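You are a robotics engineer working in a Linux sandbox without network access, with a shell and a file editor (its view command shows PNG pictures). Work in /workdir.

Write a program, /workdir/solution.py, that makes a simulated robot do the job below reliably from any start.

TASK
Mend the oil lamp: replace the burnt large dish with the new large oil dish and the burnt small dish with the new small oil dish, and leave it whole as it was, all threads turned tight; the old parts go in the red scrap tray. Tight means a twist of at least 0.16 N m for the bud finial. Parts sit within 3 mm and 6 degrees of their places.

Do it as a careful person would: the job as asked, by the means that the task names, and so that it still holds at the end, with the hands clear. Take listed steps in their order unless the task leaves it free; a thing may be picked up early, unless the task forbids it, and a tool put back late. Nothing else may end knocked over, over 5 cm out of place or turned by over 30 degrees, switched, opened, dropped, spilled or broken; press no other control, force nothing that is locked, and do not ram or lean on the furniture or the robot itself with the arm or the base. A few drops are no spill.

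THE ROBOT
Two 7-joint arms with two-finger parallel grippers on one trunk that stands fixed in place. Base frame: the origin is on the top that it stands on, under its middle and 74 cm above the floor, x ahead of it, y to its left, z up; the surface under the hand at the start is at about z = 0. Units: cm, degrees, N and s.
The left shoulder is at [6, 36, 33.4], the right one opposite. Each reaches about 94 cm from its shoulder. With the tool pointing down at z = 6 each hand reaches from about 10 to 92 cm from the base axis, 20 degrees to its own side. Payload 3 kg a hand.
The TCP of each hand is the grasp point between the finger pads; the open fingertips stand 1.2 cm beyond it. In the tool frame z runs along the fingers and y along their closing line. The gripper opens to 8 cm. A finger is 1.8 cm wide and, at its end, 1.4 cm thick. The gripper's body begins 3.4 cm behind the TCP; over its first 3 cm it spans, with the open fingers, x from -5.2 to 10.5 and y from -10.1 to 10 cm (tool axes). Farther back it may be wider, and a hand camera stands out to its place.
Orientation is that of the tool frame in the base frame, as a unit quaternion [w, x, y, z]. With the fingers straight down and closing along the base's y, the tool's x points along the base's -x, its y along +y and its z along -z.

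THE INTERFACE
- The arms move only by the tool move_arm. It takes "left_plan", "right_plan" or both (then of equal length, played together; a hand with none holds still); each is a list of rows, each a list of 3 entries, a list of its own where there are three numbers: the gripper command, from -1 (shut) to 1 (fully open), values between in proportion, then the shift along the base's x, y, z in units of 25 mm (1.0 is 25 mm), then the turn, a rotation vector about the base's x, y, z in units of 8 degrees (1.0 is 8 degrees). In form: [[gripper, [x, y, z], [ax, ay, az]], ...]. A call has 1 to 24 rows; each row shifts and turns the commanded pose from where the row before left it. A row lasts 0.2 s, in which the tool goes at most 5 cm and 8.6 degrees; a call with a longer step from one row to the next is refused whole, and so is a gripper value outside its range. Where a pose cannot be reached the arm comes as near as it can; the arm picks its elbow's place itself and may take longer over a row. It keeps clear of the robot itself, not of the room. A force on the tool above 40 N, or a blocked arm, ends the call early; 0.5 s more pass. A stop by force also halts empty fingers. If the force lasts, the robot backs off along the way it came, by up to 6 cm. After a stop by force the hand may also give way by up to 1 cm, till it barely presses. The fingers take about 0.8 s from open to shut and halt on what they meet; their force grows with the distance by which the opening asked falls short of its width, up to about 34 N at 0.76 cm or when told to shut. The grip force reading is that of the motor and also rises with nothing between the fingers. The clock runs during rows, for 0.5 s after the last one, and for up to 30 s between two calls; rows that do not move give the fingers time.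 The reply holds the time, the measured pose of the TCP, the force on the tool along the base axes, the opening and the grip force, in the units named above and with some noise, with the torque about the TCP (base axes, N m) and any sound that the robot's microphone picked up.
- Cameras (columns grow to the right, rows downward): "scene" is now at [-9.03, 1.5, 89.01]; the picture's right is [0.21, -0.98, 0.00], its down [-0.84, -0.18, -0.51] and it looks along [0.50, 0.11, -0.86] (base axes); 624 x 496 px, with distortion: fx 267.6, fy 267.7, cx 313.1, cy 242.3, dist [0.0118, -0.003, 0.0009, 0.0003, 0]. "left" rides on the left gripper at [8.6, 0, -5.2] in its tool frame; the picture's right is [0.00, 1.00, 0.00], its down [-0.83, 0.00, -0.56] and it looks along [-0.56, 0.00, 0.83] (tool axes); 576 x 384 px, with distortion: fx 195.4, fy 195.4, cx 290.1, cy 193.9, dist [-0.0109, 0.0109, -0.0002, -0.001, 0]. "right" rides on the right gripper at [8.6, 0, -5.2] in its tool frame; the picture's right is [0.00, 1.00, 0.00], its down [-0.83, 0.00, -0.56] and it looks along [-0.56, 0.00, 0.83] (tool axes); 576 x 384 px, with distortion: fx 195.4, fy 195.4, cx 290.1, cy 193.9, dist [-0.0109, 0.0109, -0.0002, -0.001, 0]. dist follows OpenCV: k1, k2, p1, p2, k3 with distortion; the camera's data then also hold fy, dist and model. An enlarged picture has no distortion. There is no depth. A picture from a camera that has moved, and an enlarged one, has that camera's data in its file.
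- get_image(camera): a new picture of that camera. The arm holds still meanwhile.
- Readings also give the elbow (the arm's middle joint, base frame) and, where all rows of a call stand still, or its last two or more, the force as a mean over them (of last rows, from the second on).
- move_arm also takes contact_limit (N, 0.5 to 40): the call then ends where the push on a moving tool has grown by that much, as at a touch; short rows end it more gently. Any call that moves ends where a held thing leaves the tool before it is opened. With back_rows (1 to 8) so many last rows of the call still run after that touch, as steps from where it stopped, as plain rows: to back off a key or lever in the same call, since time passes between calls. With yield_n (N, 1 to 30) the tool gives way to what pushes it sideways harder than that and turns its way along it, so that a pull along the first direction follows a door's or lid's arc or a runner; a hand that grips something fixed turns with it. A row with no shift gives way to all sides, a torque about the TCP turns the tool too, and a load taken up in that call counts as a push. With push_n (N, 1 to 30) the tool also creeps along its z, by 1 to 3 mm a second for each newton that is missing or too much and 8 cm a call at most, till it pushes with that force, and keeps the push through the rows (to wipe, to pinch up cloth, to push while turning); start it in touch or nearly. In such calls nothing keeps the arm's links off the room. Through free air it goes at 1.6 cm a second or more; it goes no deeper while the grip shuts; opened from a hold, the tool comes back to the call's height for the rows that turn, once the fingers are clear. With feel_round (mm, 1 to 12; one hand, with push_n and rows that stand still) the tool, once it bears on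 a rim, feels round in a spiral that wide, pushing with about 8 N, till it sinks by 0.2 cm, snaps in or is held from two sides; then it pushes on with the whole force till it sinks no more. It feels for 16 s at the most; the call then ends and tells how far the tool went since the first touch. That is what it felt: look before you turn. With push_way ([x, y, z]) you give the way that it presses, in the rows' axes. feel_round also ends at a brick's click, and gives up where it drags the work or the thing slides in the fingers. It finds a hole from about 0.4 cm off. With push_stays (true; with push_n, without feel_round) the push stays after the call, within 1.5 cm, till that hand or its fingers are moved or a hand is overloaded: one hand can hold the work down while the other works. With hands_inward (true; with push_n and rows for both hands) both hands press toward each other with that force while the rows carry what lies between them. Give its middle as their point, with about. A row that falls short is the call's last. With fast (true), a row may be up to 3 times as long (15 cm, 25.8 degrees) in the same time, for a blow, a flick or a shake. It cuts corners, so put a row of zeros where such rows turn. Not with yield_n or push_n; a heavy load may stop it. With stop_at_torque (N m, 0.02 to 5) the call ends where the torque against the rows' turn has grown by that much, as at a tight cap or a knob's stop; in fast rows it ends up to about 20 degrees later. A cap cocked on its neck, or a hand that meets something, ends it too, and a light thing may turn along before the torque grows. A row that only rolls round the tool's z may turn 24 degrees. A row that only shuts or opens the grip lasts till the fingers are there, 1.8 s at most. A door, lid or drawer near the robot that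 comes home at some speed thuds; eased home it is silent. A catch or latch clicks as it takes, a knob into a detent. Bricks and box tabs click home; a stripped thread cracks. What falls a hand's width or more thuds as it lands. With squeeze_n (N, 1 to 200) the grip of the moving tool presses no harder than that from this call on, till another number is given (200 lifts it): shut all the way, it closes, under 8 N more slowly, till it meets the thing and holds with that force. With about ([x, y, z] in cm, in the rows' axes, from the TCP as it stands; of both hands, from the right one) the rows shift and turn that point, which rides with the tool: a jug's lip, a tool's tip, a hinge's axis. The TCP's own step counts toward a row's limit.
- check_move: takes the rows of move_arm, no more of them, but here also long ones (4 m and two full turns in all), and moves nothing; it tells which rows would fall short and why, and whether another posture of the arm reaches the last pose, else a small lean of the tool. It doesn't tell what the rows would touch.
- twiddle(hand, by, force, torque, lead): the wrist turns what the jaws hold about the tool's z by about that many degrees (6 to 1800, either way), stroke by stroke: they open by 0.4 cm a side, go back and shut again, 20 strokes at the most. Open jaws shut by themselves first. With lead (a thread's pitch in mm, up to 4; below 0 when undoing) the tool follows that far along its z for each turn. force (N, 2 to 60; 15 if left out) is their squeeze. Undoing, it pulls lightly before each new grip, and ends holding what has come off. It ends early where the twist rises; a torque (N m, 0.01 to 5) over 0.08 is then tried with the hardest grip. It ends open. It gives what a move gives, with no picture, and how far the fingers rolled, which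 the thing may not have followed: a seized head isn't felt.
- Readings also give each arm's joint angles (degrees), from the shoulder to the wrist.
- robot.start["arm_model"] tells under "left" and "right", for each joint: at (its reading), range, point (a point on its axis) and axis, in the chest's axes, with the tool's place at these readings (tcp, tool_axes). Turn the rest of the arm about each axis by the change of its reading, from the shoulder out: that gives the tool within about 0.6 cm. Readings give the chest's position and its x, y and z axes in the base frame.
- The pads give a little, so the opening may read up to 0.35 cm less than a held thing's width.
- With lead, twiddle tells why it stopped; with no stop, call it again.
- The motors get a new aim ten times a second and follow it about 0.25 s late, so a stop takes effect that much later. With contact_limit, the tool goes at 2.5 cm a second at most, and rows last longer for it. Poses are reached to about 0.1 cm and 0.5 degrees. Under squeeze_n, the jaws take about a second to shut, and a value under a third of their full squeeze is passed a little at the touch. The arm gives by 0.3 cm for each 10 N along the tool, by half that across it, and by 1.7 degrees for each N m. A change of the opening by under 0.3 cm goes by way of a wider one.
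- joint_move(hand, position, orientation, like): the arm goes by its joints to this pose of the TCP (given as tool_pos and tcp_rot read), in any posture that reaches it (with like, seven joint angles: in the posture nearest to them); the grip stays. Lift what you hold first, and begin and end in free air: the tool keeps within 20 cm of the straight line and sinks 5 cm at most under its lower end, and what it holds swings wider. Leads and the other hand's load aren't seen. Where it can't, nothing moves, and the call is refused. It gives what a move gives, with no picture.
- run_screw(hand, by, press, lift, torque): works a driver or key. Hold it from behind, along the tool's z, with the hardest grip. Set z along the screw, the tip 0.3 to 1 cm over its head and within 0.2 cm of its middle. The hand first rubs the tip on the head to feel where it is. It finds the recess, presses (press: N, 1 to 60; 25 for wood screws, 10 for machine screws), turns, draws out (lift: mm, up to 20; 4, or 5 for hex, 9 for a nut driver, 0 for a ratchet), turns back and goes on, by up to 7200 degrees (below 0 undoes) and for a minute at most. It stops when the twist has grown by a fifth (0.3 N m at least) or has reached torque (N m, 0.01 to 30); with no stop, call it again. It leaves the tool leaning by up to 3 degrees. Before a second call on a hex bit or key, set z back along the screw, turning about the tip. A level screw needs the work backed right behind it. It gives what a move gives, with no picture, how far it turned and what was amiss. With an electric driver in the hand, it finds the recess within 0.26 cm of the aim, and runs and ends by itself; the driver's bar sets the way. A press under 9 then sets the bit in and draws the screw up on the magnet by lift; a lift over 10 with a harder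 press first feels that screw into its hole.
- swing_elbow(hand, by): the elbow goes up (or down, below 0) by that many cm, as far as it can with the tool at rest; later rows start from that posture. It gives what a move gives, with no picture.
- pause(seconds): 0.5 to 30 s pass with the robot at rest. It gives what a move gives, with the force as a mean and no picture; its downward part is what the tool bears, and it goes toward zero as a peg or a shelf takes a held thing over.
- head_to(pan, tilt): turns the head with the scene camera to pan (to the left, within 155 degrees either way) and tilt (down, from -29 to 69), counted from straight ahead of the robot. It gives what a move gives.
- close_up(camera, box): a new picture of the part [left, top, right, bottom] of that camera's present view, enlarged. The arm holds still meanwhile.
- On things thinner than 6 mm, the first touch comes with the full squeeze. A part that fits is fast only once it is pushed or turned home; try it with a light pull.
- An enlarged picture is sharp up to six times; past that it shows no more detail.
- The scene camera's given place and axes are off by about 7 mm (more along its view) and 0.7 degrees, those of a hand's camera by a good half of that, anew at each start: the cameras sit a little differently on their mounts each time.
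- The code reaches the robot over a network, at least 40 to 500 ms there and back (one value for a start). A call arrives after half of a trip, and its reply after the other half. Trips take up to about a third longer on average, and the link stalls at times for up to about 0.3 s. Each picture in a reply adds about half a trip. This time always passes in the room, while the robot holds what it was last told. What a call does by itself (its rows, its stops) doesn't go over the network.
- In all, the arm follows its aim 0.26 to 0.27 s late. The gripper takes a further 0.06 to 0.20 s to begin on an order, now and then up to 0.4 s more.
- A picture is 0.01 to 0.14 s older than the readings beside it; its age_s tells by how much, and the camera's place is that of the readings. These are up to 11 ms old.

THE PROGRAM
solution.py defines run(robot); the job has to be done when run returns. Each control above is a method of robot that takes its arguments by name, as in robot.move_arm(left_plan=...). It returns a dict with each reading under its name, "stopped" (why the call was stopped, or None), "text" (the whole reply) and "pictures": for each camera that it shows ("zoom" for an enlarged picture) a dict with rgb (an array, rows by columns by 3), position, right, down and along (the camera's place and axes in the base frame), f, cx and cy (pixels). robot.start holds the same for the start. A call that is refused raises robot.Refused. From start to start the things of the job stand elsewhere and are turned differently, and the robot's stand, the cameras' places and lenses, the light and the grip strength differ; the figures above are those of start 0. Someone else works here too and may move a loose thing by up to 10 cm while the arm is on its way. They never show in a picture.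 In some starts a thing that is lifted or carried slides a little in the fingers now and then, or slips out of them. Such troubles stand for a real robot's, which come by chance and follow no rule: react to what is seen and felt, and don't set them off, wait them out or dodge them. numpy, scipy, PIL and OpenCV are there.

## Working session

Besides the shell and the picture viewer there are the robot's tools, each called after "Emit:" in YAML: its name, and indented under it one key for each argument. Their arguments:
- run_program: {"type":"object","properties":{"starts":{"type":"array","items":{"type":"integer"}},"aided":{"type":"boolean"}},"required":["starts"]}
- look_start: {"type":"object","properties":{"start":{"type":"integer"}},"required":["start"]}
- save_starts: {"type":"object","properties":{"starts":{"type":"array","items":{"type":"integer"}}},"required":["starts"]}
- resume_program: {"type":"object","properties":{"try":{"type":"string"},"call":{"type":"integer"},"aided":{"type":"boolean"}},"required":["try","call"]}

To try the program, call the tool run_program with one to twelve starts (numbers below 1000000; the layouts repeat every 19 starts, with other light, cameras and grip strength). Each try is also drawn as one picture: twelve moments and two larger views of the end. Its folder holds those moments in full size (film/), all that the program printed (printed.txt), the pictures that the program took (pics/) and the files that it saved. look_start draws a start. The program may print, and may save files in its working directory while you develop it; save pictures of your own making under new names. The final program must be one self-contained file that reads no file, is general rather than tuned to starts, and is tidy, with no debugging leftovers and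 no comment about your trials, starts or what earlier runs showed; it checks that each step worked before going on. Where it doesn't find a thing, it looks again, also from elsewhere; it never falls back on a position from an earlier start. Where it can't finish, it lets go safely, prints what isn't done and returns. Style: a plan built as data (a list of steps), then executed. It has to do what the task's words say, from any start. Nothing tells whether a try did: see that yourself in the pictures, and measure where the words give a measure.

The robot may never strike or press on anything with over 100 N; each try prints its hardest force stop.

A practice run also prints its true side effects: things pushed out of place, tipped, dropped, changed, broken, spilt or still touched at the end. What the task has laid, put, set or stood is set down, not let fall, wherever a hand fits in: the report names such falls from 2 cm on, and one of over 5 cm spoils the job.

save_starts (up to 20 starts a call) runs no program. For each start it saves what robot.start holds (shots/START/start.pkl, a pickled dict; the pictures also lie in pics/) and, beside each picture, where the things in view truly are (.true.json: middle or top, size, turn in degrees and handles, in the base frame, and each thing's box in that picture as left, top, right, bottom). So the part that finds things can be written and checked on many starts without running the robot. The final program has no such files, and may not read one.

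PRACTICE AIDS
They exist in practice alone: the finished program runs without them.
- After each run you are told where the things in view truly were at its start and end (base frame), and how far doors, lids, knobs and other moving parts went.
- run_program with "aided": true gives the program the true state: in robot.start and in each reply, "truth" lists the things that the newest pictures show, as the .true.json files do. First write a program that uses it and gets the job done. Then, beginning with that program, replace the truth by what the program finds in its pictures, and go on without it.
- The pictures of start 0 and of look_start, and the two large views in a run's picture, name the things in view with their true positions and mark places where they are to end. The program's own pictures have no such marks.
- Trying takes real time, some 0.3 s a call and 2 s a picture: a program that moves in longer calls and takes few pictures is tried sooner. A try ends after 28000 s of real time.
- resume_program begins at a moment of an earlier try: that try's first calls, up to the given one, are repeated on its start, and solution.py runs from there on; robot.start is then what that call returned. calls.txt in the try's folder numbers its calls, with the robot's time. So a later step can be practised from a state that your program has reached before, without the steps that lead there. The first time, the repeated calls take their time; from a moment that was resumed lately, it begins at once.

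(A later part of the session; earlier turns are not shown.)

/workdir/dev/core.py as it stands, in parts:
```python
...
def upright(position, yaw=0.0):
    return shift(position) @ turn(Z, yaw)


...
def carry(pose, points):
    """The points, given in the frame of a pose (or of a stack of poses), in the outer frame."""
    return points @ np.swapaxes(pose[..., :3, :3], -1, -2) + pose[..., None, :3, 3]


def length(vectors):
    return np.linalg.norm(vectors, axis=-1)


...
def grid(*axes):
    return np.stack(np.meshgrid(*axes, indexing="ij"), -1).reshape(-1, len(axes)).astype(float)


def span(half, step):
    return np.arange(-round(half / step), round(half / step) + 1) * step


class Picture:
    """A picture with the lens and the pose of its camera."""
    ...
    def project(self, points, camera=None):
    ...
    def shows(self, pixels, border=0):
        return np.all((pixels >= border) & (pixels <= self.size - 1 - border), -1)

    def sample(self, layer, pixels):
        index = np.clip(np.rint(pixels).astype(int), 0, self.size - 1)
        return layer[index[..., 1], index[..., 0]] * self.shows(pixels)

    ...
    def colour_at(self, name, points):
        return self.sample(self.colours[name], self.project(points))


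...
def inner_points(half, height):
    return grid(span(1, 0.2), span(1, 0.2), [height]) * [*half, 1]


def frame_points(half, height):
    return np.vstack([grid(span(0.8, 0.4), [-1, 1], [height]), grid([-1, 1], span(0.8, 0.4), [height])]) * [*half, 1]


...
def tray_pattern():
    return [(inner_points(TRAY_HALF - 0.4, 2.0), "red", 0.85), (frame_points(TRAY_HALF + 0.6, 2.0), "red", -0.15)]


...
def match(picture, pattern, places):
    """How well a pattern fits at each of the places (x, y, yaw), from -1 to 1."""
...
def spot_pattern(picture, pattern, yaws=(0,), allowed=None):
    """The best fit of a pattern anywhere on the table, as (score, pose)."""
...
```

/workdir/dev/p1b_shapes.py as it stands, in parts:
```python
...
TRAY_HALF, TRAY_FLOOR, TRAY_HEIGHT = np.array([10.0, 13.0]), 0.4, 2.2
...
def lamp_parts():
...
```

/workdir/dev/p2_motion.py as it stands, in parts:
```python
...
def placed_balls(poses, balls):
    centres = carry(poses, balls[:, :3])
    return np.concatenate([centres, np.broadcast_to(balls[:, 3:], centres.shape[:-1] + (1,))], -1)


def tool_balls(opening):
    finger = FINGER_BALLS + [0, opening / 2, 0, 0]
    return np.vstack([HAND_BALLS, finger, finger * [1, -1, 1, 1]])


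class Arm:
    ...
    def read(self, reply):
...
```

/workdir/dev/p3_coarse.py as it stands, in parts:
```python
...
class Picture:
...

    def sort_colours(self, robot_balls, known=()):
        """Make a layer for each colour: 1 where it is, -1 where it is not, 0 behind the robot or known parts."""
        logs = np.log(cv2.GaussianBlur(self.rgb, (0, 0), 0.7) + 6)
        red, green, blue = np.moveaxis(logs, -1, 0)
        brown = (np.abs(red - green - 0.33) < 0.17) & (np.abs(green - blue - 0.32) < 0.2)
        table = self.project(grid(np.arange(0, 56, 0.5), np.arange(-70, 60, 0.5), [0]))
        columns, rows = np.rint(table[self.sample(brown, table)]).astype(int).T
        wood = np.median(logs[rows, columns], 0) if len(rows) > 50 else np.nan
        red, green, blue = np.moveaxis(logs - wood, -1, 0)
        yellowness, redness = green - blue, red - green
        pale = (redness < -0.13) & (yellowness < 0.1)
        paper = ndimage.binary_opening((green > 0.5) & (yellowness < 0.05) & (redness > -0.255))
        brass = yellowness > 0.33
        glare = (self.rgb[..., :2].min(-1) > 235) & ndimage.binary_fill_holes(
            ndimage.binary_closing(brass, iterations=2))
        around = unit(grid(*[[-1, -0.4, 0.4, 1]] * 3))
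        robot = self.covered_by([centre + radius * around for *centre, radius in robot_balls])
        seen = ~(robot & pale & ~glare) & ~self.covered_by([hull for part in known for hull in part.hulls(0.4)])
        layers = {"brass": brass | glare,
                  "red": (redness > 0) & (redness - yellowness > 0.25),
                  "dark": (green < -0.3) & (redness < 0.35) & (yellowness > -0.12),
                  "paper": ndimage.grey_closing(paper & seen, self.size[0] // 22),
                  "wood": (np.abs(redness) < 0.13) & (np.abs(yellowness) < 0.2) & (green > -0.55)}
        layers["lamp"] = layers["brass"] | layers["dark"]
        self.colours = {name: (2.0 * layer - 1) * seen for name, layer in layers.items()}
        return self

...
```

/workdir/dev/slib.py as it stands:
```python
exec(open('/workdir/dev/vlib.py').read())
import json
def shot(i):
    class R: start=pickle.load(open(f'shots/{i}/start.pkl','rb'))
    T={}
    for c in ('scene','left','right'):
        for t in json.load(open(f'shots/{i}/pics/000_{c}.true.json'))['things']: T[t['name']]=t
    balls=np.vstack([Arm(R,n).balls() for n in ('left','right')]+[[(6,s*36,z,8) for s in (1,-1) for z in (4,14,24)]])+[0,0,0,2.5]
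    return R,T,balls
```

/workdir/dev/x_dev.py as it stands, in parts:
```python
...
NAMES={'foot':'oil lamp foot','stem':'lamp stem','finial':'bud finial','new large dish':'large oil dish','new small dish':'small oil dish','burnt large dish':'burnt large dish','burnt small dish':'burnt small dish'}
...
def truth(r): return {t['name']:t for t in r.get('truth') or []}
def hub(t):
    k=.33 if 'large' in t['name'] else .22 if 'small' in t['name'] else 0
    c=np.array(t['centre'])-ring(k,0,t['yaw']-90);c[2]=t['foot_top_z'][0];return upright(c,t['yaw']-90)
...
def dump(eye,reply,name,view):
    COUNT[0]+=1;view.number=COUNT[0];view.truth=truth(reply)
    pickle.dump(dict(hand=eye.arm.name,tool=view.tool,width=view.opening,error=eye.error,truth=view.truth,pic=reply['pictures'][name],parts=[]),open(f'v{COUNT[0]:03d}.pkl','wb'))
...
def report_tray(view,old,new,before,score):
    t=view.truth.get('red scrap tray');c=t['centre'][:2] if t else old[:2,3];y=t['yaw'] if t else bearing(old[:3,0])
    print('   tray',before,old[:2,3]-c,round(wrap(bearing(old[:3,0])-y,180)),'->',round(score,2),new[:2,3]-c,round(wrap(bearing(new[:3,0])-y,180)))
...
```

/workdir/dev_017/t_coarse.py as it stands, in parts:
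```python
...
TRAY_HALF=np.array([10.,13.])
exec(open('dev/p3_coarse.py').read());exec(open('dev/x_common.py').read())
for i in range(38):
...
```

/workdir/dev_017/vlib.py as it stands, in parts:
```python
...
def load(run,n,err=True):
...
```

View /workdir/pics/m.png

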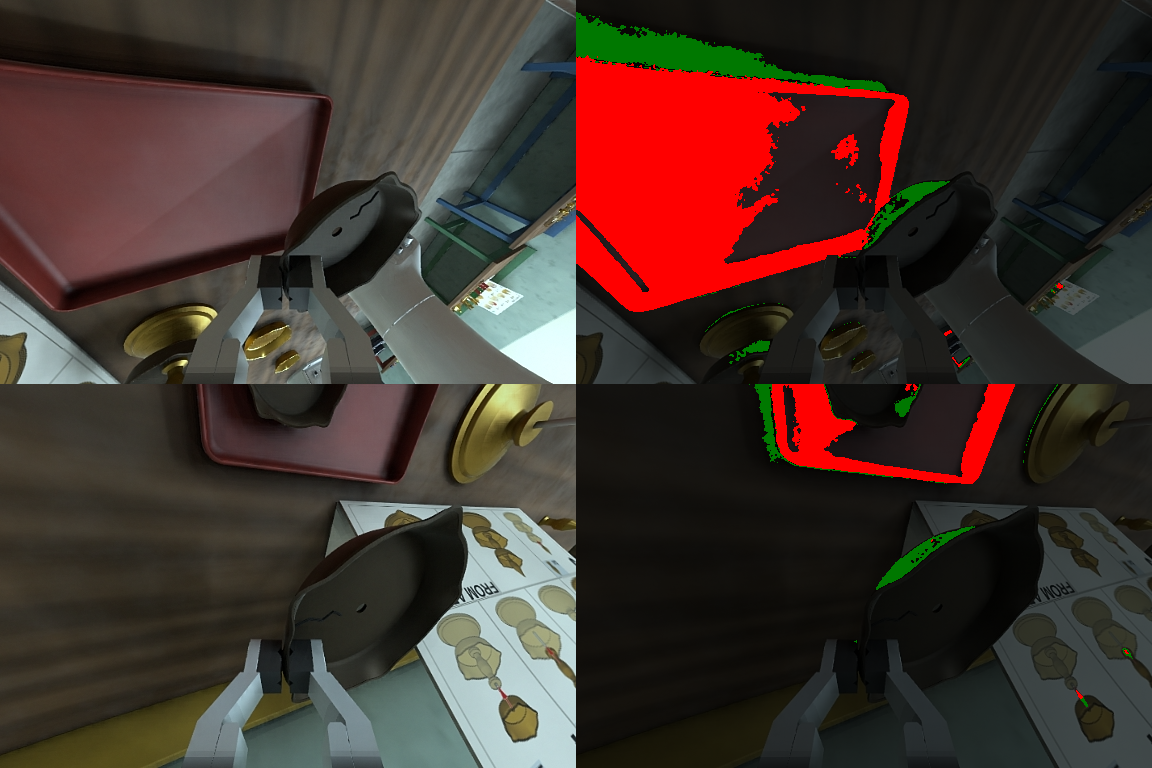

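```bash
cd /workdir && cat dev/x_common.py | head -30; cat dev/slib.py; cat > /tmp/t.py <<'E'
exec(open('/workdir/dev/vlib.py').read())
out=[]
for d in sorted(glob.glob('runs/01[5-9]*')+glob.glob('runs/02*')):
    run=d[5:]
    for f in sorted(glob.glob(d+'/v*.pkl')):
        if os.path.exists(f.replace('/v','/f')): continue
        D=pickle.load(open(f,'rb'))
        if D['pic'].get('dist') is not None and 'red scrap tray' in D['truth'] and 'tool' in D: out.append((run,int(f[-7:-4]),round(D['tool'][2,3]),D['width']))
pickle.dump(out,open('/tmp/wides.pkl','wb'))
print(len(out),sum(o[3]<1 for o in out))
E
python3 /tmp/t.py
```

```text
np.set_printoptions(suppress=True,precision=2,linewidth=200)
def truth(r): return {t['name']:t for t in r['truth']}
def brief(r,*names):
    t=truth(r);print('   TRUE',{k:(v['centre'],v['yaw'],v['tilt']) for k,v in t.items() if 'centre' in v and any(n in k for n in names)})
def hub(t):
    k=.33 if 'large' in t['name'] else .22 if 'small' in t['name'] else 0
    c=np.array(t['centre'])-ring(k,0,t['yaw']-90);c[2]=t['foot_top_z'][0];return upright(c,t['yaw']-90)
def show(A,tag='',st=None):
    d,w=difference(A.aim,A.pose)
    print(tag,A.pose[:3,3],'err',d,w.round(1),'F',A.force,'M',A.moment,'w',A.width,A.angles.round().astype(int),(st or '')[:70])
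def rimg(r,h,az,side,tilt=25):
    return turn(Z,az)@shift([r,0,h])@turn(Y,tilt)@turn(Z,90*side)@FINGERS_DOWN
def sweep(A,goal):
    s0,s1=A.chain.spin(A.aim),A.chain.spin(goal)
    a=A.aim@turn(Z,s0);b=goal@turn(Z,s1);d,w=difference(a,b)
    n=int(max(length(d)/4,(length(w)+abs(s1-s0))/8))+1
    P=[nudged(a,d*k/n,w*k/n)@turn(Z,-(s0+(s1-s0)*k/n)) for k in range(1,n+1)]
    e=A.chain.solve(np.array(P))[1]
    assert e[2:].min(initial=0)>-8,e
    st=A.follow(P+[goal]);assert not st,st
def zoom(A,p,radius):
    c=carry(A.pose,np.array([[8.6,0,-5.2]]))[0]; M=A.pose[:3,:3]@np.array([[0,1,0],[-.8274,0,-.5617],[-.5617,0,.8274]]).T
    v=M.T@(np.array(p)-c)
    u=195.4*v[:2]/v[2]+[290,194]
    h=min(192,max(32,195.4*radius/v[2]));w=h*1.5
    u=np.clip(u,[w,h],[576-w,384-h])
    return A.robot.close_up(camera=A.name,box=[int(u[0]-w),int(u[1]-h),int(u[0]+w),int(u[1]+h)])
NAMES={'foot':'oil lamp foot','stem':'lamp stem','finial':'bud finial','new large dish':'large oil dish','new small dish':'small oil dish','burnt large dish':'burnt large dish','burnt small dish':'burnt small dish'}
exec(open('/workdir/dev/vlib.py').read())
import json
def shot(i):
    class R: start=pickle.load(open(f'shots/{i}/start.pkl','rb'))
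    T={}
    for c in ('scene','left','right'):
        for t in json.load(open(f'shots/{i}/pics/000_{c}.true.json'))['things']: T[t['name']]=t
    balls=np.vstack([Arm(R,n).balls() for n in ('left','right')]+[[(6,s*36,z,8) for s in (1,-1) for z in (4,14,24)]])+[0,0,0,2.5]
    return R,T,balls
161 58
```

```bash
cd /workdir && cat > dev/woodlib.py <<'E'
exec(open('/workdir/dev/slib.py').read())
def wides():
    for run,n,z,w in pickle.load(open('/tmp/wides.pkl','rb')):
        v,_=load(run,n);v.balls=placed_balls(v.tool,tool_balls(v.opening))+[0,0,0,2.5];v.tag=f'{run}:{n}';v.run=run;v.n=n
        yield v
def firsts(r=range(95)):
    for i in r:
        R,T,b=shot(i)
        for c in ('scene','right'):
            v=Picture(R.start['pictures'][c]);v.balls=b;v.truth=T;v.tag=f'{i}{c}';yield v
E
cat > /tmp/t.py <<'E'
exec(open('/workdir/dev/woodlib.py').read())
import itertools
def old(v):
    logs=np.log(cv2.GaussianBlur(v.rgb,(0,0),.7)+6);r,g,b=np.moveaxis(logs,-1,0)
    brown=(np.abs(r-g-.33)<.17)&(np.abs(g-b-.32)<.2)
    t=v.project(grid(np.arange(0,56,.5),np.arange(-70,60,.5),[0]));c,rw=np.rint(t[v.sample(brown,t)]).astype(int).T
    return np.median(logs[rw,c],0),len(c)
def mode(v):
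    logs=np.log(cv2.GaussianBlur(v.rgb,(0,0),.7)+6)
    t=v.project(grid(np.arange(0,56,.5),np.arange(-70,60,.5),[0]));t=t[v.shows(t)];c,rw=np.rint(t).astype(int).T
    L=logs[rw,c];ch=-np.diff(L,axis=1)
    H=ndimage.gaussian_filter(np.histogram2d(*ch.T,[np.arange(-.3,.9,.02)]*2)[0],1.5)
    pk=np.argwhere((H==ndimage.maximum_filter(H,5))&(H>H.max()*.15));pk=pk[np.argsort(-H[tuple(pk.T)])][:4]
    return [(*np.round(p*.02-.29,2).tolist(),int(H[tuple(p)])) for p in pk]
A=[]
for v in itertools.chain(wides(),firsts()):
    w,n=old(v);ch=-np.diff(w);m=mode(v);A.append(ch)
    if length(ch-m[0][:2])>.05 : print(v.tag,ch,n,m)
A=np.array(A);print(np.percentile(A[:161],[0,5,50,95,100],axis=0).T,np.nanpercentile(A[161::2],[0,5,50,95,100],axis=0).T)
E
python3 /tmp/t.py 2>&1 | tail -70 | cut -c1-130
```

```text
017_start0:39 [0.23 0.22] 5264 [(0.09, 0.11, 217)]
017_start12:20 [0.25 0.25] 5990 [(0.15, 0.19, 186), (0.03, 0.09, 109), (0.75, 0.13, 32)]
017_start12:72 [0.25 0.24] 10277 [(0.21, 0.19, 259), (0.03, 0.13, 97)]
017_start16:33 [0.22 0.24] 12348 [(0.17, 0.17, 419), (0.23, 0.31, 177)]
017_start4:15 [0.23 0.18] 5468 [(0.11, 0.11, 177), (0.23, 0.19, 140), (0.41, 0.03, 32)]
017_start5:24 [0.27 0.28] 19097 [(0.23, 0.23, 453), (0.11, 0.15, 222), (0.29, 0.37, 177)]
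017_start9:11 [0.3  0.29] 5550 [(0.23, 0.21, 112), (0.83, 0.19, 32)]
017_start9:20 [0.31 0.31] 5288 [(0.09, 0.15, 87), (0.27, 0.25, 85), (0.87, 0.17, 39)]
018_start20:13 [0.23 0.19] 16821 [(0.19, 0.15, 461)]
018_start21:13 [0.21 0.21] 15060 [(0.19, 0.15, 401)]
018_start21:22 [0.21 0.24] 482 [(0.79, 0.15, 15), (0.29, 0.27, 12), (0.19, 0.23, 8)]
018_start32:1 [0.25 0.26] 3379 [(0.03, 0.07, 127), (0.25, 0.25, 101), (-0.07, 0.13, 37), (0.87, 0.17, 19)]
018_start34:17 [0.2  0.19] 9589 [(0.15, 0.15, 423), (0.03, 0.07, 161), (0.25, 0.29, 102)]
022_start1:1 [0.26 0.25] 1593 [(0.05, 0.07, 105), (0.27, 0.27, 53)]
022_start1:15 [0.22 0.19] 14640 [(0.17, 0.15, 450)]
022_start1:24 [0.28 0.24] 519 [(0.77, 0.13, 13), (0.29, 0.27, 13), (0.19, 0.23, 8)]
022_start13:1 [0.28 0.26] 1819 [(0.07, 0.07, 129), (0.29, 0.27, 52)]
022_start13:13 [0.19 0.17] 5247 [(0.15, 0.11, 652)]
022_start2:1 [0.25 0.23] 1497 [(0.05, 0.05, 103), (0.25, 0.23, 50), (0.83, 0.15, 20)]
022_start2:13 [0.21 0.2 ] 10029 [(0.15, 0.13, 416), (0.03, 0.05, 134)]
022_start2:32 [0.23 0.22] 383 [(0.75, 0.11, 15), (0.25, 0.25, 11), (0.17, 0.23, 8)]
022_start7:22 [0.25 0.24] 7392 [(0.13, 0.17, 239)]
029_start1:1 [0.26 0.25] 1592 [(0.05, 0.07, 105), (0.27, 0.27, 53)]
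029_start1:15 [0.23 0.18] 15633 [(0.17, 0.15, 443)]
029_start1:24 [0.26 0.24] 507 [(0.77, 0.13, 14), (0.29, 0.27, 13), (0.19, 0.23, 8)]
029_start13:1 [0.28 0.26] 1817 [(0.07, 0.07, 129), (0.29, 0.27, 52)]
029_start14:2 [0.29 0.2 ] 137 [(0.07, 0.15, 333), (0.67, 0.07, 58)]
029_start14:13 [0.32 0.36] 475 [(0.01, 0.09, 282), (-0.09, 0.03, 158), (0.27, -0.03, 45)]
029_start14:22 [0.32 0.32] 100 [(0.05, 0.11, 118), (-0.11, 0.01, 38)]
029_start29:22 [0.26 0.27] 5008 [(0.23, 0.33, 101), (0.25, 0.27, 101), (0.05, 0.11, 93), (0.81, 0.15, 47)]
Traceback (most recent call last):
  File "/tmp/t.py", line 16, in <module>
    for v in itertools.chain(wides(),firsts()):
             ~~~~~~~~~~~~~~~^^^^^^^^^^^^^^^^^^
  File "<string>", line 8, in firsts
  File "<string>", line 8, in shot
  File "p2_motion", line 101, in __init__
  File "p2_motion", line 118, in read
NameError: name 'log_angles' is not defined
```

```bash
cd /workdir && echo "def log_angles(*a): pass" >> dev/x_common.py && python3 - <<'E'
p='dev/p3_coarse.py';s=open(p).read()
a=s.index("        red, green, blue = np.moveaxis(logs, -1, 0)\n        brown");b=s.index("        yellowness, redness = green")
s=s[:a]+"        red, green, blue = np.moveaxis(logs - self.wood_colour(logs), -1, 0)\n"+s[b:]
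s=s.replace('''    def sort_colours(self''','''    def wood_colour(self, logs):
        """The colour of the table top: the warmest of the common tones that are neither red nor yellow."""
        table = self.project(grid(np.arange(0, 56, 0.5), np.arange(-70, 60, 0.5), [0]))
        columns, rows = np.rint(table[self.shows(table)]).astype(int).T
        tones = logs[rows, columns]
        tones = tones[np.abs(tones @ [1, -2, 1]) < 0.17]
        if len(tones) < 50:
            return np.nan
        warmth = tones @ [1, 0, -1]
        return np.median(tones[warmth > np.percentile(warmth, 88) - 0.25], 0)

    def sort_colours(self''')
open(p,'w').write(s)
E
cat > /tmp/t2.py <<'E'
src=open('/tmp/t.py').read();exec(src[:src.index('A=[]')])
D={}
for v in itertools.chain(wides(),firsts()):
    w,n=old(v);w2=v.wood_colour(np.log(cv2.GaussianBlur(v.rgb,(0,0),.7)+6))
    k='scene' if 'scene' in v.tag else 'right' if 'right' in v.tag else 'wide'
    d=np.array([*(np.diff(w)-np.diff(w2)),w2[1]-w[1]]);D.setdefault(k,[]).append(d)
    if np.abs(d[:2]).max()>.07 or abs(d[2])>.25: print(v.tag,n,-np.diff(w),-np.diff(w2),round(d[2],2),mode(v))
for k in D: print(k,np.nanpercentile(D[k],[0,5,50,95,100],axis=0).T)
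E
python3 /tmp/t2.py 2>&1 | tail -50 | cut -c1-150
```

```text
029_start14:2 137 [0.29 0.2 ] [0.06 0.14] 0.86 [(0.07, 0.15, 333), (0.67, 0.07, 58)]
029_start14:13 475 [0.32 0.36] [0.01 0.09] 1.42 [(0.01, 0.09, 282), (-0.09, 0.03, 158), (0.27, -0.03, 45)]
029_start14:22 100 [0.32 0.32] [0.05 0.11] 1.32 [(0.05, 0.11, 118), (-0.11, 0.01, 38)]
14right 142 [0.31 0.19] [0.06 0.14] 0.86 [(0.07, 0.15, 333), (0.67, 0.07, 58)]
wide [[-0.31 -0.03 -0.    0.    0.03]
 [-0.27 -0.03 -0.    0.    0.05]
 [-0.21 -0.06  0.    0.03  1.42]]
scene [[-0.   -0.   -0.    0.    0.  ]
 [-0.   -0.   -0.    0.    0.  ]
 [-0.01 -0.01 -0.    0.    0.  ]]
right [[-0.24 -0.   -0.    0.    0.02]
 [-0.05 -0.01 -0.    0.    0.02]
 [-0.1  -0.01  0.    0.01  0.86]]
```

```bash
cd /workdir && grep -n "def hulls" -A12 dev/p1b_shapes.py; grep -n "TRAY" dev/p1b_shapes.py; cat > /tmp/t3.py <<'E'
exec(open('/workdir/dev/woodlib.py').read())
def known(v):
    K=[]
    for p in lamp_parts():
        t=v.truth.get(NAMES[p.name])
        if t: p.pose=hub(t);K.append(p)
    return K
def pat2():
    return [(inner_points(TRAY_HALF - 0.4, 2.0), "red", 0.5),(frame_points(TRAY_HALF - 0.25, 2.0), "red", 0.25), (frame_points(TRAY_HALF + 0.6, 2.0), "red", -0.25)]
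R=[]
for v in wides():
    if v.opening>1: continue
    v.sort_colours(v.balls,known(v));t=v.truth['red scrap tray'];c=np.array([*t['centre'][:2],0]);row=[]
    inner=v.colour_at('red',carry(upright(c,t['yaw']),inner_points(TRAY_HALF-.4,2)))
    for pat in (tray_pattern(),pat2()):
        s,p=spot_pattern(v,pat,t['yaw']+span(20,10),lambda at:length(at-c)<14)
        b=match(v,pat,np.array([[*c[:2],t['yaw']]]))[0]
        row+=[b,s,length(p[:3,3]-c)]
    R.append(row)
    if max(row[2],row[5])>.5 or (inner<0).mean()>.08: print(v.tag,np.array(row),(inner>0).mean().round(2),(inner<0).mean().round(2))
print(np.percentile(R,[0,50,100],axis=0))
E
OPENBLAS_NUM_THREADS=1 python3 /tmp/t3.py
```

```text
106:    def hulls(self, margin=0.0):
107-        return [carry(self.pose, np.vstack([ring(radius + margin, z, ROUND) for z in (0, height)]))
108-                for radius, height in self.shape.bulk]
109-
110-
111-def lamp_parts():
112-    return [Part("foot", FOOT, 0.0, "brass", "lamp"),
113-            Part("burnt large dish", LARGE_DISH, 4.4, "dark", "lamp"),
114-            Part("stem", STEM, 4.7, "brass", "lamp"),
115-            Part("burnt small dish", SMALL_DISH, 10.3, "dark", "lamp"),
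116-            Part("finial", FINIAL, 10.6, "brass", "lamp"),
117-            Part("new large dish", LARGE_DISH, 4.4, "brass", "table"),
118-            Part("new small dish", SMALL_DISH, 10.3, "brass", "table")]
88:TRAY_HALF, TRAY_FLOOR, TRAY_HEIGHT = np.array([10.0, 13.0]), 0.4, 2.2
017_start12:11 [0.76 0.75 1.02 0.72 0.71 0.45] 0.72 0.0
017_start12:20 [0.52 0.57 3.5  0.54 0.56 7.15] 0.44 0.0
017_start4:15 [0.78 0.78 0.42 0.72 0.74 1.28] 0.74 0.0
017_start4:30 [0.78 0.8  0.14 0.72 0.77 1.  ] 0.74 0.0
017_start4:39 [0.59 0.59 0.14 0.64 0.52 7.34] 0.51 0.0
018_start21:22 [0.63 0.64 0.03 0.66 0.58 5.23] 0.57 0.0
022_start1:24 [0.61 0.58 4.28 0.63 0.57 5.27] 0.54 0.0
022_start2:32 [0.62 0.58 0.72 0.64 0.61 0.15] 0.55 0.0
029_start1:24 [0.61 0.62 0.82 0.63 0.53 4.25] 0.54 0.0
029_start22:22 [0.56 0.56 0.36 0.58 0.58 0.51] 0.49 0.0
[[0.31 0.33 0.03 0.45 0.45 0.  ]
 [0.64 0.64 0.2  0.67 0.66 0.2 ]
 [0.9  0.91 4.28 0.88 0.88 7.34]]
```

```bash
cd /workdir && awk '$1>510 && $1<545' runs/029_start13/angles.txt | tr -s ' '; for d in runs/029*; do echo $d; awk '{for(i=1;i<=NF;i++) if($i=="de") e=$(i+1); if (e>p[$2]+5 ) print "(" p[$2] ")", $0; p[$2]=e}' $d/angles.txt | tr -s ' ' | cut -c1-130| head -14; done
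```

```text
510.2 right [ 27. -72. 36.] [-60 -24 0 139 0 64 0] dq 0 de 0.1 travel_to travel_to
511.8 right [ 27. -72. 36.] [-60 -23 0 139 0 65 0] dq 0 de 0.1 travel_to travel_to
514.2 left [35. 25. 42.] [ 20 -46 0 146 0 80 0] dq 0 de 0.2 travel_to travel_to
518.0 left [ 43. -19. 17.] [ 41 31 17 100 -12 50 3] dq 17 de 3.7 travel_to travel_to
518.9 left [ 43. -19. 17.] [ 41 31 17 100 -12 50 3] dq 17 de 3.7 rest look_round
520.6 left [ 43. -19. 17.] [ 56 30 0 101 0 50 -4] dq 0 de 0.1 travel_to travel_to
524.7 left [ 29. -35. 21.] [ 35 67 71 67 -61 83 36] dq 70 de 14.3 travel_to travel_to
528.2 left [31. -8. 31.] [-29 54 104 126 -54 79 45] dq 104 de 27.3 travel_to travel_to
529.3 left [31. -7. 31.] [-30 51 104 126 -51 77 43] dq 104 de 25.9 travel_to travel_to
532.6 left [31. -8. 31.] [ 35 -8 24 130 3 56 4] dq 24 de 1.7 travel_to travel_to
533.8 left [31. -7. 31.] [ 41 -7 19 130 2 56 4] dq 19 de 1.3 travel_to travel_to
535.1 left [31. -8. 31.] [ 57 -7 3 130 0 56 6] dq 3 de 0.2 travel_to travel_to
537.9 left [33. 20. 42.] [ 44 -47 -10 146 -7 81 8] dq 13 de 5.5 travel_to travel_to
539.5 right [ 27. -72. 36.] [-60 -23 0 139 0 65 0] dq 0 de 0.1 travel_to travel_to
541.5 left [33. 20. 42.] [ 29 -46 0 146 0 80 -1] dq 0 de 0.2 travel_to travel_to
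runs/029_start1
(0.1) 148.1 left [35. 25. 42.] [ 44 -49 -17 146 -13 82 14] dq 23 de 9.8 travel_to travel_to
(0.1) 157.5 left [ 27. -25. 22.] [ 42 27 33 103 -18 56 82] dq 33 de 6.2 travel_to travel_to
(0.3) 176.5 left [ 29. -36. 20.] [ 51 52 35 67 -29 70 -155] dq 34 de 6.5 travel_to travel_to
(1.4) 255.9 left [35. 25. 42.] [ 41 -48 -15 146 -11 82 12] dq 20 de 8.6 travel_to travel_to
(2.3) 325.1 right [ 42. -57. 36.] [ 7 -28 -33 138 -16 67 14] dq 37 de 9.1 make_way_for move
(9.1) 326.6 right [ 42. -57. 36.] [ 31 -41 -52 137 -32 74 27] dq 61 de 18.8 make_way_for move
(0.5) 402.1 right [ 42. -57. 36.] [ -2 -26 -25 139 -12 66 10] dq 27 de 6.5 make_way_for move
(6.5) 403.6 right [ 42. -57. 36.] [ 21 -34 -45 138 -25 70 21] dq 51 de 14.2 make_way_for move
(14.2) 404.9 right [ 42. -57. 36.] [ 37 -46 -55 136 -38 77 32] dq 67 de 22.1 make_way_for move
(0.1) 474.5 left [35. 26. 42.] [ 38 -48 -14 146 -10 81 10] dq 18 de 7.6 travel_to travel_to
(3.3) 509.6 left [42. 15. 36.] [ 72 -30 -37 138 -19 68 16] dq 41 de 10.6 make_way_for move
(0.1) 548.5 right [ 30. -56. 42.] [-26 -47 -10 146 -8 81 8] dq 13 de 5.7 travel_to travel_to
(0.2) 601.9 left [ 38. -13. 14.] [100 30 -44 118 30 43 71] dq 43 de 9.9 roll_to grip_finial
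(0.6) 612.1 left [ 38. -13. 14.] [100 30 -44 118 30 44 70] dq 44 de 10.2 roll_to grip_finial
runs/029_start10
(0.2) 159.5 left [ 42. -15. 8.] [ 74 36 -20 110 18 37 60] dq 20 de 5.6 travel_to travel_to
(1.3) 173.8 right [ 26. -60. 42.] [-28 -48 -16 146 -12 82 13] dq 22 de 9.2 travel_to travel_to
(0.1) 206.0 left [42. 36. 36.] [ 19 -37 -17 148 -11 68 10] dq 19 de 6.5 travel_to travel_to
(6.1) 216.2 right [ 34. -59. 36.] [ 5 -45 -38 147 -27 74 24] dq 44 de 16.8 make_way_for look_round
(16.8) 217.8 right [ 34. -59. 36.] [ 20 -56 -48 145 -38 81 35] dq 59 de 24.8 make_way_for look_round
(0.1) 224.3 left [ 25. -29. 18.] [ 46 38 33 94 -24 55 88] dq 33 de 7.6 travel_to travel_to
(0.5) 307.2 left [51. 40. 8.] [ 20 31 -31 121 31 69 -39] dq 30 de 7.6 travel_to travel_to
(0.3) 423.4 left [42. 36. 36.] [ 40 -43 -34 147 -24 72 21] dq 40 de 14.7 travel_to travel_to
(0.3) 489.3 right [28. 1. 13.] [ 6 22 49 131 -2 62 -47] dq 48 de 8.5 travel_to travel_to
(0.4) 615.7 left [34. 62. 32.] [-14 -32 -27 149 -16 61 -5] dq 28 de 8.4 travel_to travel_to
(13.4) 620.3 left [12. 71. 36.] [-19 -57 -48 145 -39 83 36] dq 61 de 25.7 make_way_for move
(1.8) 626.0 right [33. 32. 7.] [42 52 28 90 0 34 16] dq 34 de 8.4 travel_to travel_to
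(3.8) 673.7 right [ 37. -54. 36.] [ 2 -40 -28 147 -19 70 16] dq 31 de 11.2 travel_to travel_to
(0.7) 686.0 left [41. -6. 15.] [-76 -28 126 125 34 43 55] dq 125 de 11.6 travel_to travel_to
runs/029_start13
(1.5) 52.1 left [ 40. -10. 14.] [ 90 25 -37 122 23 40 75] dq 36 de 7.5 roll_to unscrew
(1.4) 62.4 left [ 40. -10. 14.] [ 89 24 -35 122 22 39 75] dq 35 de 7.2 roll_to unscrew
(1.4) 73.0 left [ 40. -10. 14.] [ 90 25 -37 122 23 40 75] dq 36 de 7.5 roll_to unscrew
(1.5) 83.7 left [ 40. -10. 14.] [ 90 24 -36 122 23 40 75] dq 36 de 7.4 roll_to unscrew
(1.4) 95.4 left [ 40. -10. 14.] [ 90 24 -36 122 22 40 75] dq 36 de 7.3 roll_to unscrew
(1.5) 108.2 left [ 40. -10. 14.] [ 88 23 -34 123 21 40 75] dq 34 de 6.7 roll_to unscrew
(1.6) 117.8 left [ 40. -10. 14.] [ 89 24 -35 122 20 40 77] dq 35 de 7.0 roll_to unscrew
(1.5) 131.3 left [ 40. -10. 14.] [ 89 24 -35 122 21 40 76] dq 35 de 7.0 roll_to unscrew
(1.0) 240.8 left [35. 25. 42.] [ 39 -47 -14 145 -10 81 11] dq 18 de 7.5 travel_to travel_to
(1.8) 274.3 right [ 45. -50. 36.] [ 10 -27 -27 139 -13 66 11] dq 29 de 7.0 make_way_for move
(7.0) 276.0 right [ 45. -50. 36.] [ 32 -35 -46 138 -25 70 21] dq 52 de 14.5 make_way_for move
(7.8) 325.3 right [ 33. -68. 36.] [ -2 -33 -43 138 -23 69 19] dq 48 de 13.0 make_way_for move
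(0.2) 354.1 left [35. 25. 42.] [ 41 -48 -15 145 -11 82 12] dq 20 de 8.6 travel_to travel_to
(0.8) 363.5 right [ 27. -72. 36.] [-29 -27 -28 138 -13 66 11] dq 31 de 7.4 make_way_for look_round
runs/029_start14
(1.3) 14.1 right [ 26. -60. 42.] [-31 -48 -14 146 -11 81 11] dq 19 de 7.9 travel_to travel_to
(0.0) 19.4 left [ 41. -20. 27.] [ 31 26 32 96 -15 63 68] dq 31 de 5.4 travel_to travel_to
(0.0) 59.7 left [ 40. -32. 14.] [ 89 60 -42 66 39 67 74] dq 41 de 8.5 roll_to unscrew
(0.1) 69.9 left [ 40. -32. 14.] [ 89 61 -42 66 40 67 74] dq 42 de 8.5 roll_to unscrew
(0.1) 79.5 left [ 40. -32. 14.] [ 89 61 -43 65 40 68 74] dq 42 de 8.5 roll_to unscrew
(0.2) 89.6 left [ 40. -32. 14.] [ 89 61 -43 65 40 68 74] dq 42 de 8.5 roll_to unscrew
(0.3) 101.1 left [ 40. -32. 14.] [ 89 60 -42 66 39 67 74] dq 42 de 8.5 roll_to unscrew
(0.1) 110.0 left [ 40. -32. 14.] [ 88 61 -42 64 39 69 75] dq 41 de 8.2 roll_to unscrew
(0.3) 125.1 left [ 40. -32. 14.] [ 89 60 -42 66 39 67 74] dq 41 de 8.4 roll_to unscrew
(0.1) 137.9 left [ 40. -32. 14.] [ 87 59 -40 65 37 67 75] dq 39 de 7.9 roll_to unscrew
(0.7) 151.0 left [ 40. -32. 14.] [ 88 59 -40 66 37 66 74] dq 39 de 7.9 roll_to unscrew
(1.7) 418.7 right [20. 16. 22.] [ 13 16 63 127 -19 48 89] dq 63 de 7.4 travel_to travel_to
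(0.6) 531.1 left [ 40. -32. 14.] [ 39 60 41 65 -38 68 -164] dq 41 de 8.1 roll_to put
(0.2) 548.1 left [ 40. -32. 14.] [ 88 60 -40 65 37 67 75] dq 40 de 7.9 roll_to grip_finial
runs/029_start22
(0.3) 6.0 left [42. 36. 36.] [ 18 -36 -17 148 -11 68 9] dq 18 de 6.3 travel_to travel_to
(2.3) 52.5 left [ 39. -24. 14.] [ 93 45 -39 93 33 54 72] dq 39 de 10.3 roll_to unscrew
(2.1) 61.1 left [ 39. -24. 14.] [ 93 45 -40 93 34 55 71] dq 39 de 10.3 roll_to unscrew
(1.9) 71.0 left [ 39. -24. 14.] [ 92 44 -39 93 33 54 72] dq 38 de 10.0 roll_to unscrew
(1.9) 79.8 left [ 39. -24. 14.] [ 94 45 -40 93 34 55 71] dq 40 de 10.4 roll_to unscrew
(1.8) 89.4 left [ 39. -24. 14.] [ 94 45 -40 93 34 55 71] dq 40 de 10.4 roll_to unscrew
(1.8) 99.6 left [ 39. -24. 14.] [ 93 44 -39 93 33 54 72] dq 39 de 10.1 roll_to unscrew
(2.1) 109.3 left [ 39. -24. 14.] [ 93 44 -39 93 32 55 73] dq 39 de 10.1 roll_to unscrew
(2.2) 121.9 left [ 39. -24. 14.] [ 93 44 -39 93 32 54 72] dq 38 de 9.9 roll_to unscrew
(2.3) 134.5 left [ 39. -24. 15.] [ 92 43 -38 94 31 54 73] dq 38 de 9.7 roll_to unscrew
(0.2) 196.0 right [ 30. -56. 42.] [-19 -48 -15 146 -12 82 12] dq 20 de 8.5 travel_to travel_to
(0.0) 389.0 left [ 39. -24. 14.] [ 25 46 44 93 -37 57 -159] dq 44 de 11.5 roll_to put
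(0.5) 405.1 left [ 39. -24. 14.] [ 98 47 -45 93 39 56 69] dq 45 de 12.1 roll_to grip_finial
(0.7) 415.2 left [ 39. -24. 14.] [ 96 47 -44 92 37 57 69] dq 44 de 11.5 roll_to grip_finial
runs/029_start29
(0.9) 28.0 left [17. 2. 27.] [ 95 -32 -23 156 -15 54 -97] dq 23 de 7.0 travel_to travel_to
(3.0) 152.9 right [ 26. -60. 42.] [-29 -48 -15 146 -12 81 12] dq 20 de 8.6 travel_to travel_to
(0.3) 321.2 left [32. 64. 32.] [-14 -33 -30 148 -18 62 1] dq 32 de 9.6 travel_to travel_to
(14.6) 325.7 left [12. 72. 36.] [-18 -57 -48 145 -40 83 36] dq 61 de 25.9 make_way_for move
(0.1) 333.8 right [33. 23. 15.] [ 26 34 39 112 0 34 17] dq 38 de 9.6 travel_to travel_to
(0.2) 345.4 right [ 40. -48. 36.] [ 11 -40 -27 147 -18 70 16] dq 31 de 11.0 travel_to travel_to
(0.0) 522.1 left [42. 36. 36.] [ 33 -40 -28 147 -19 70 17] dq 32 de 11.5 travel_to travel_to
```

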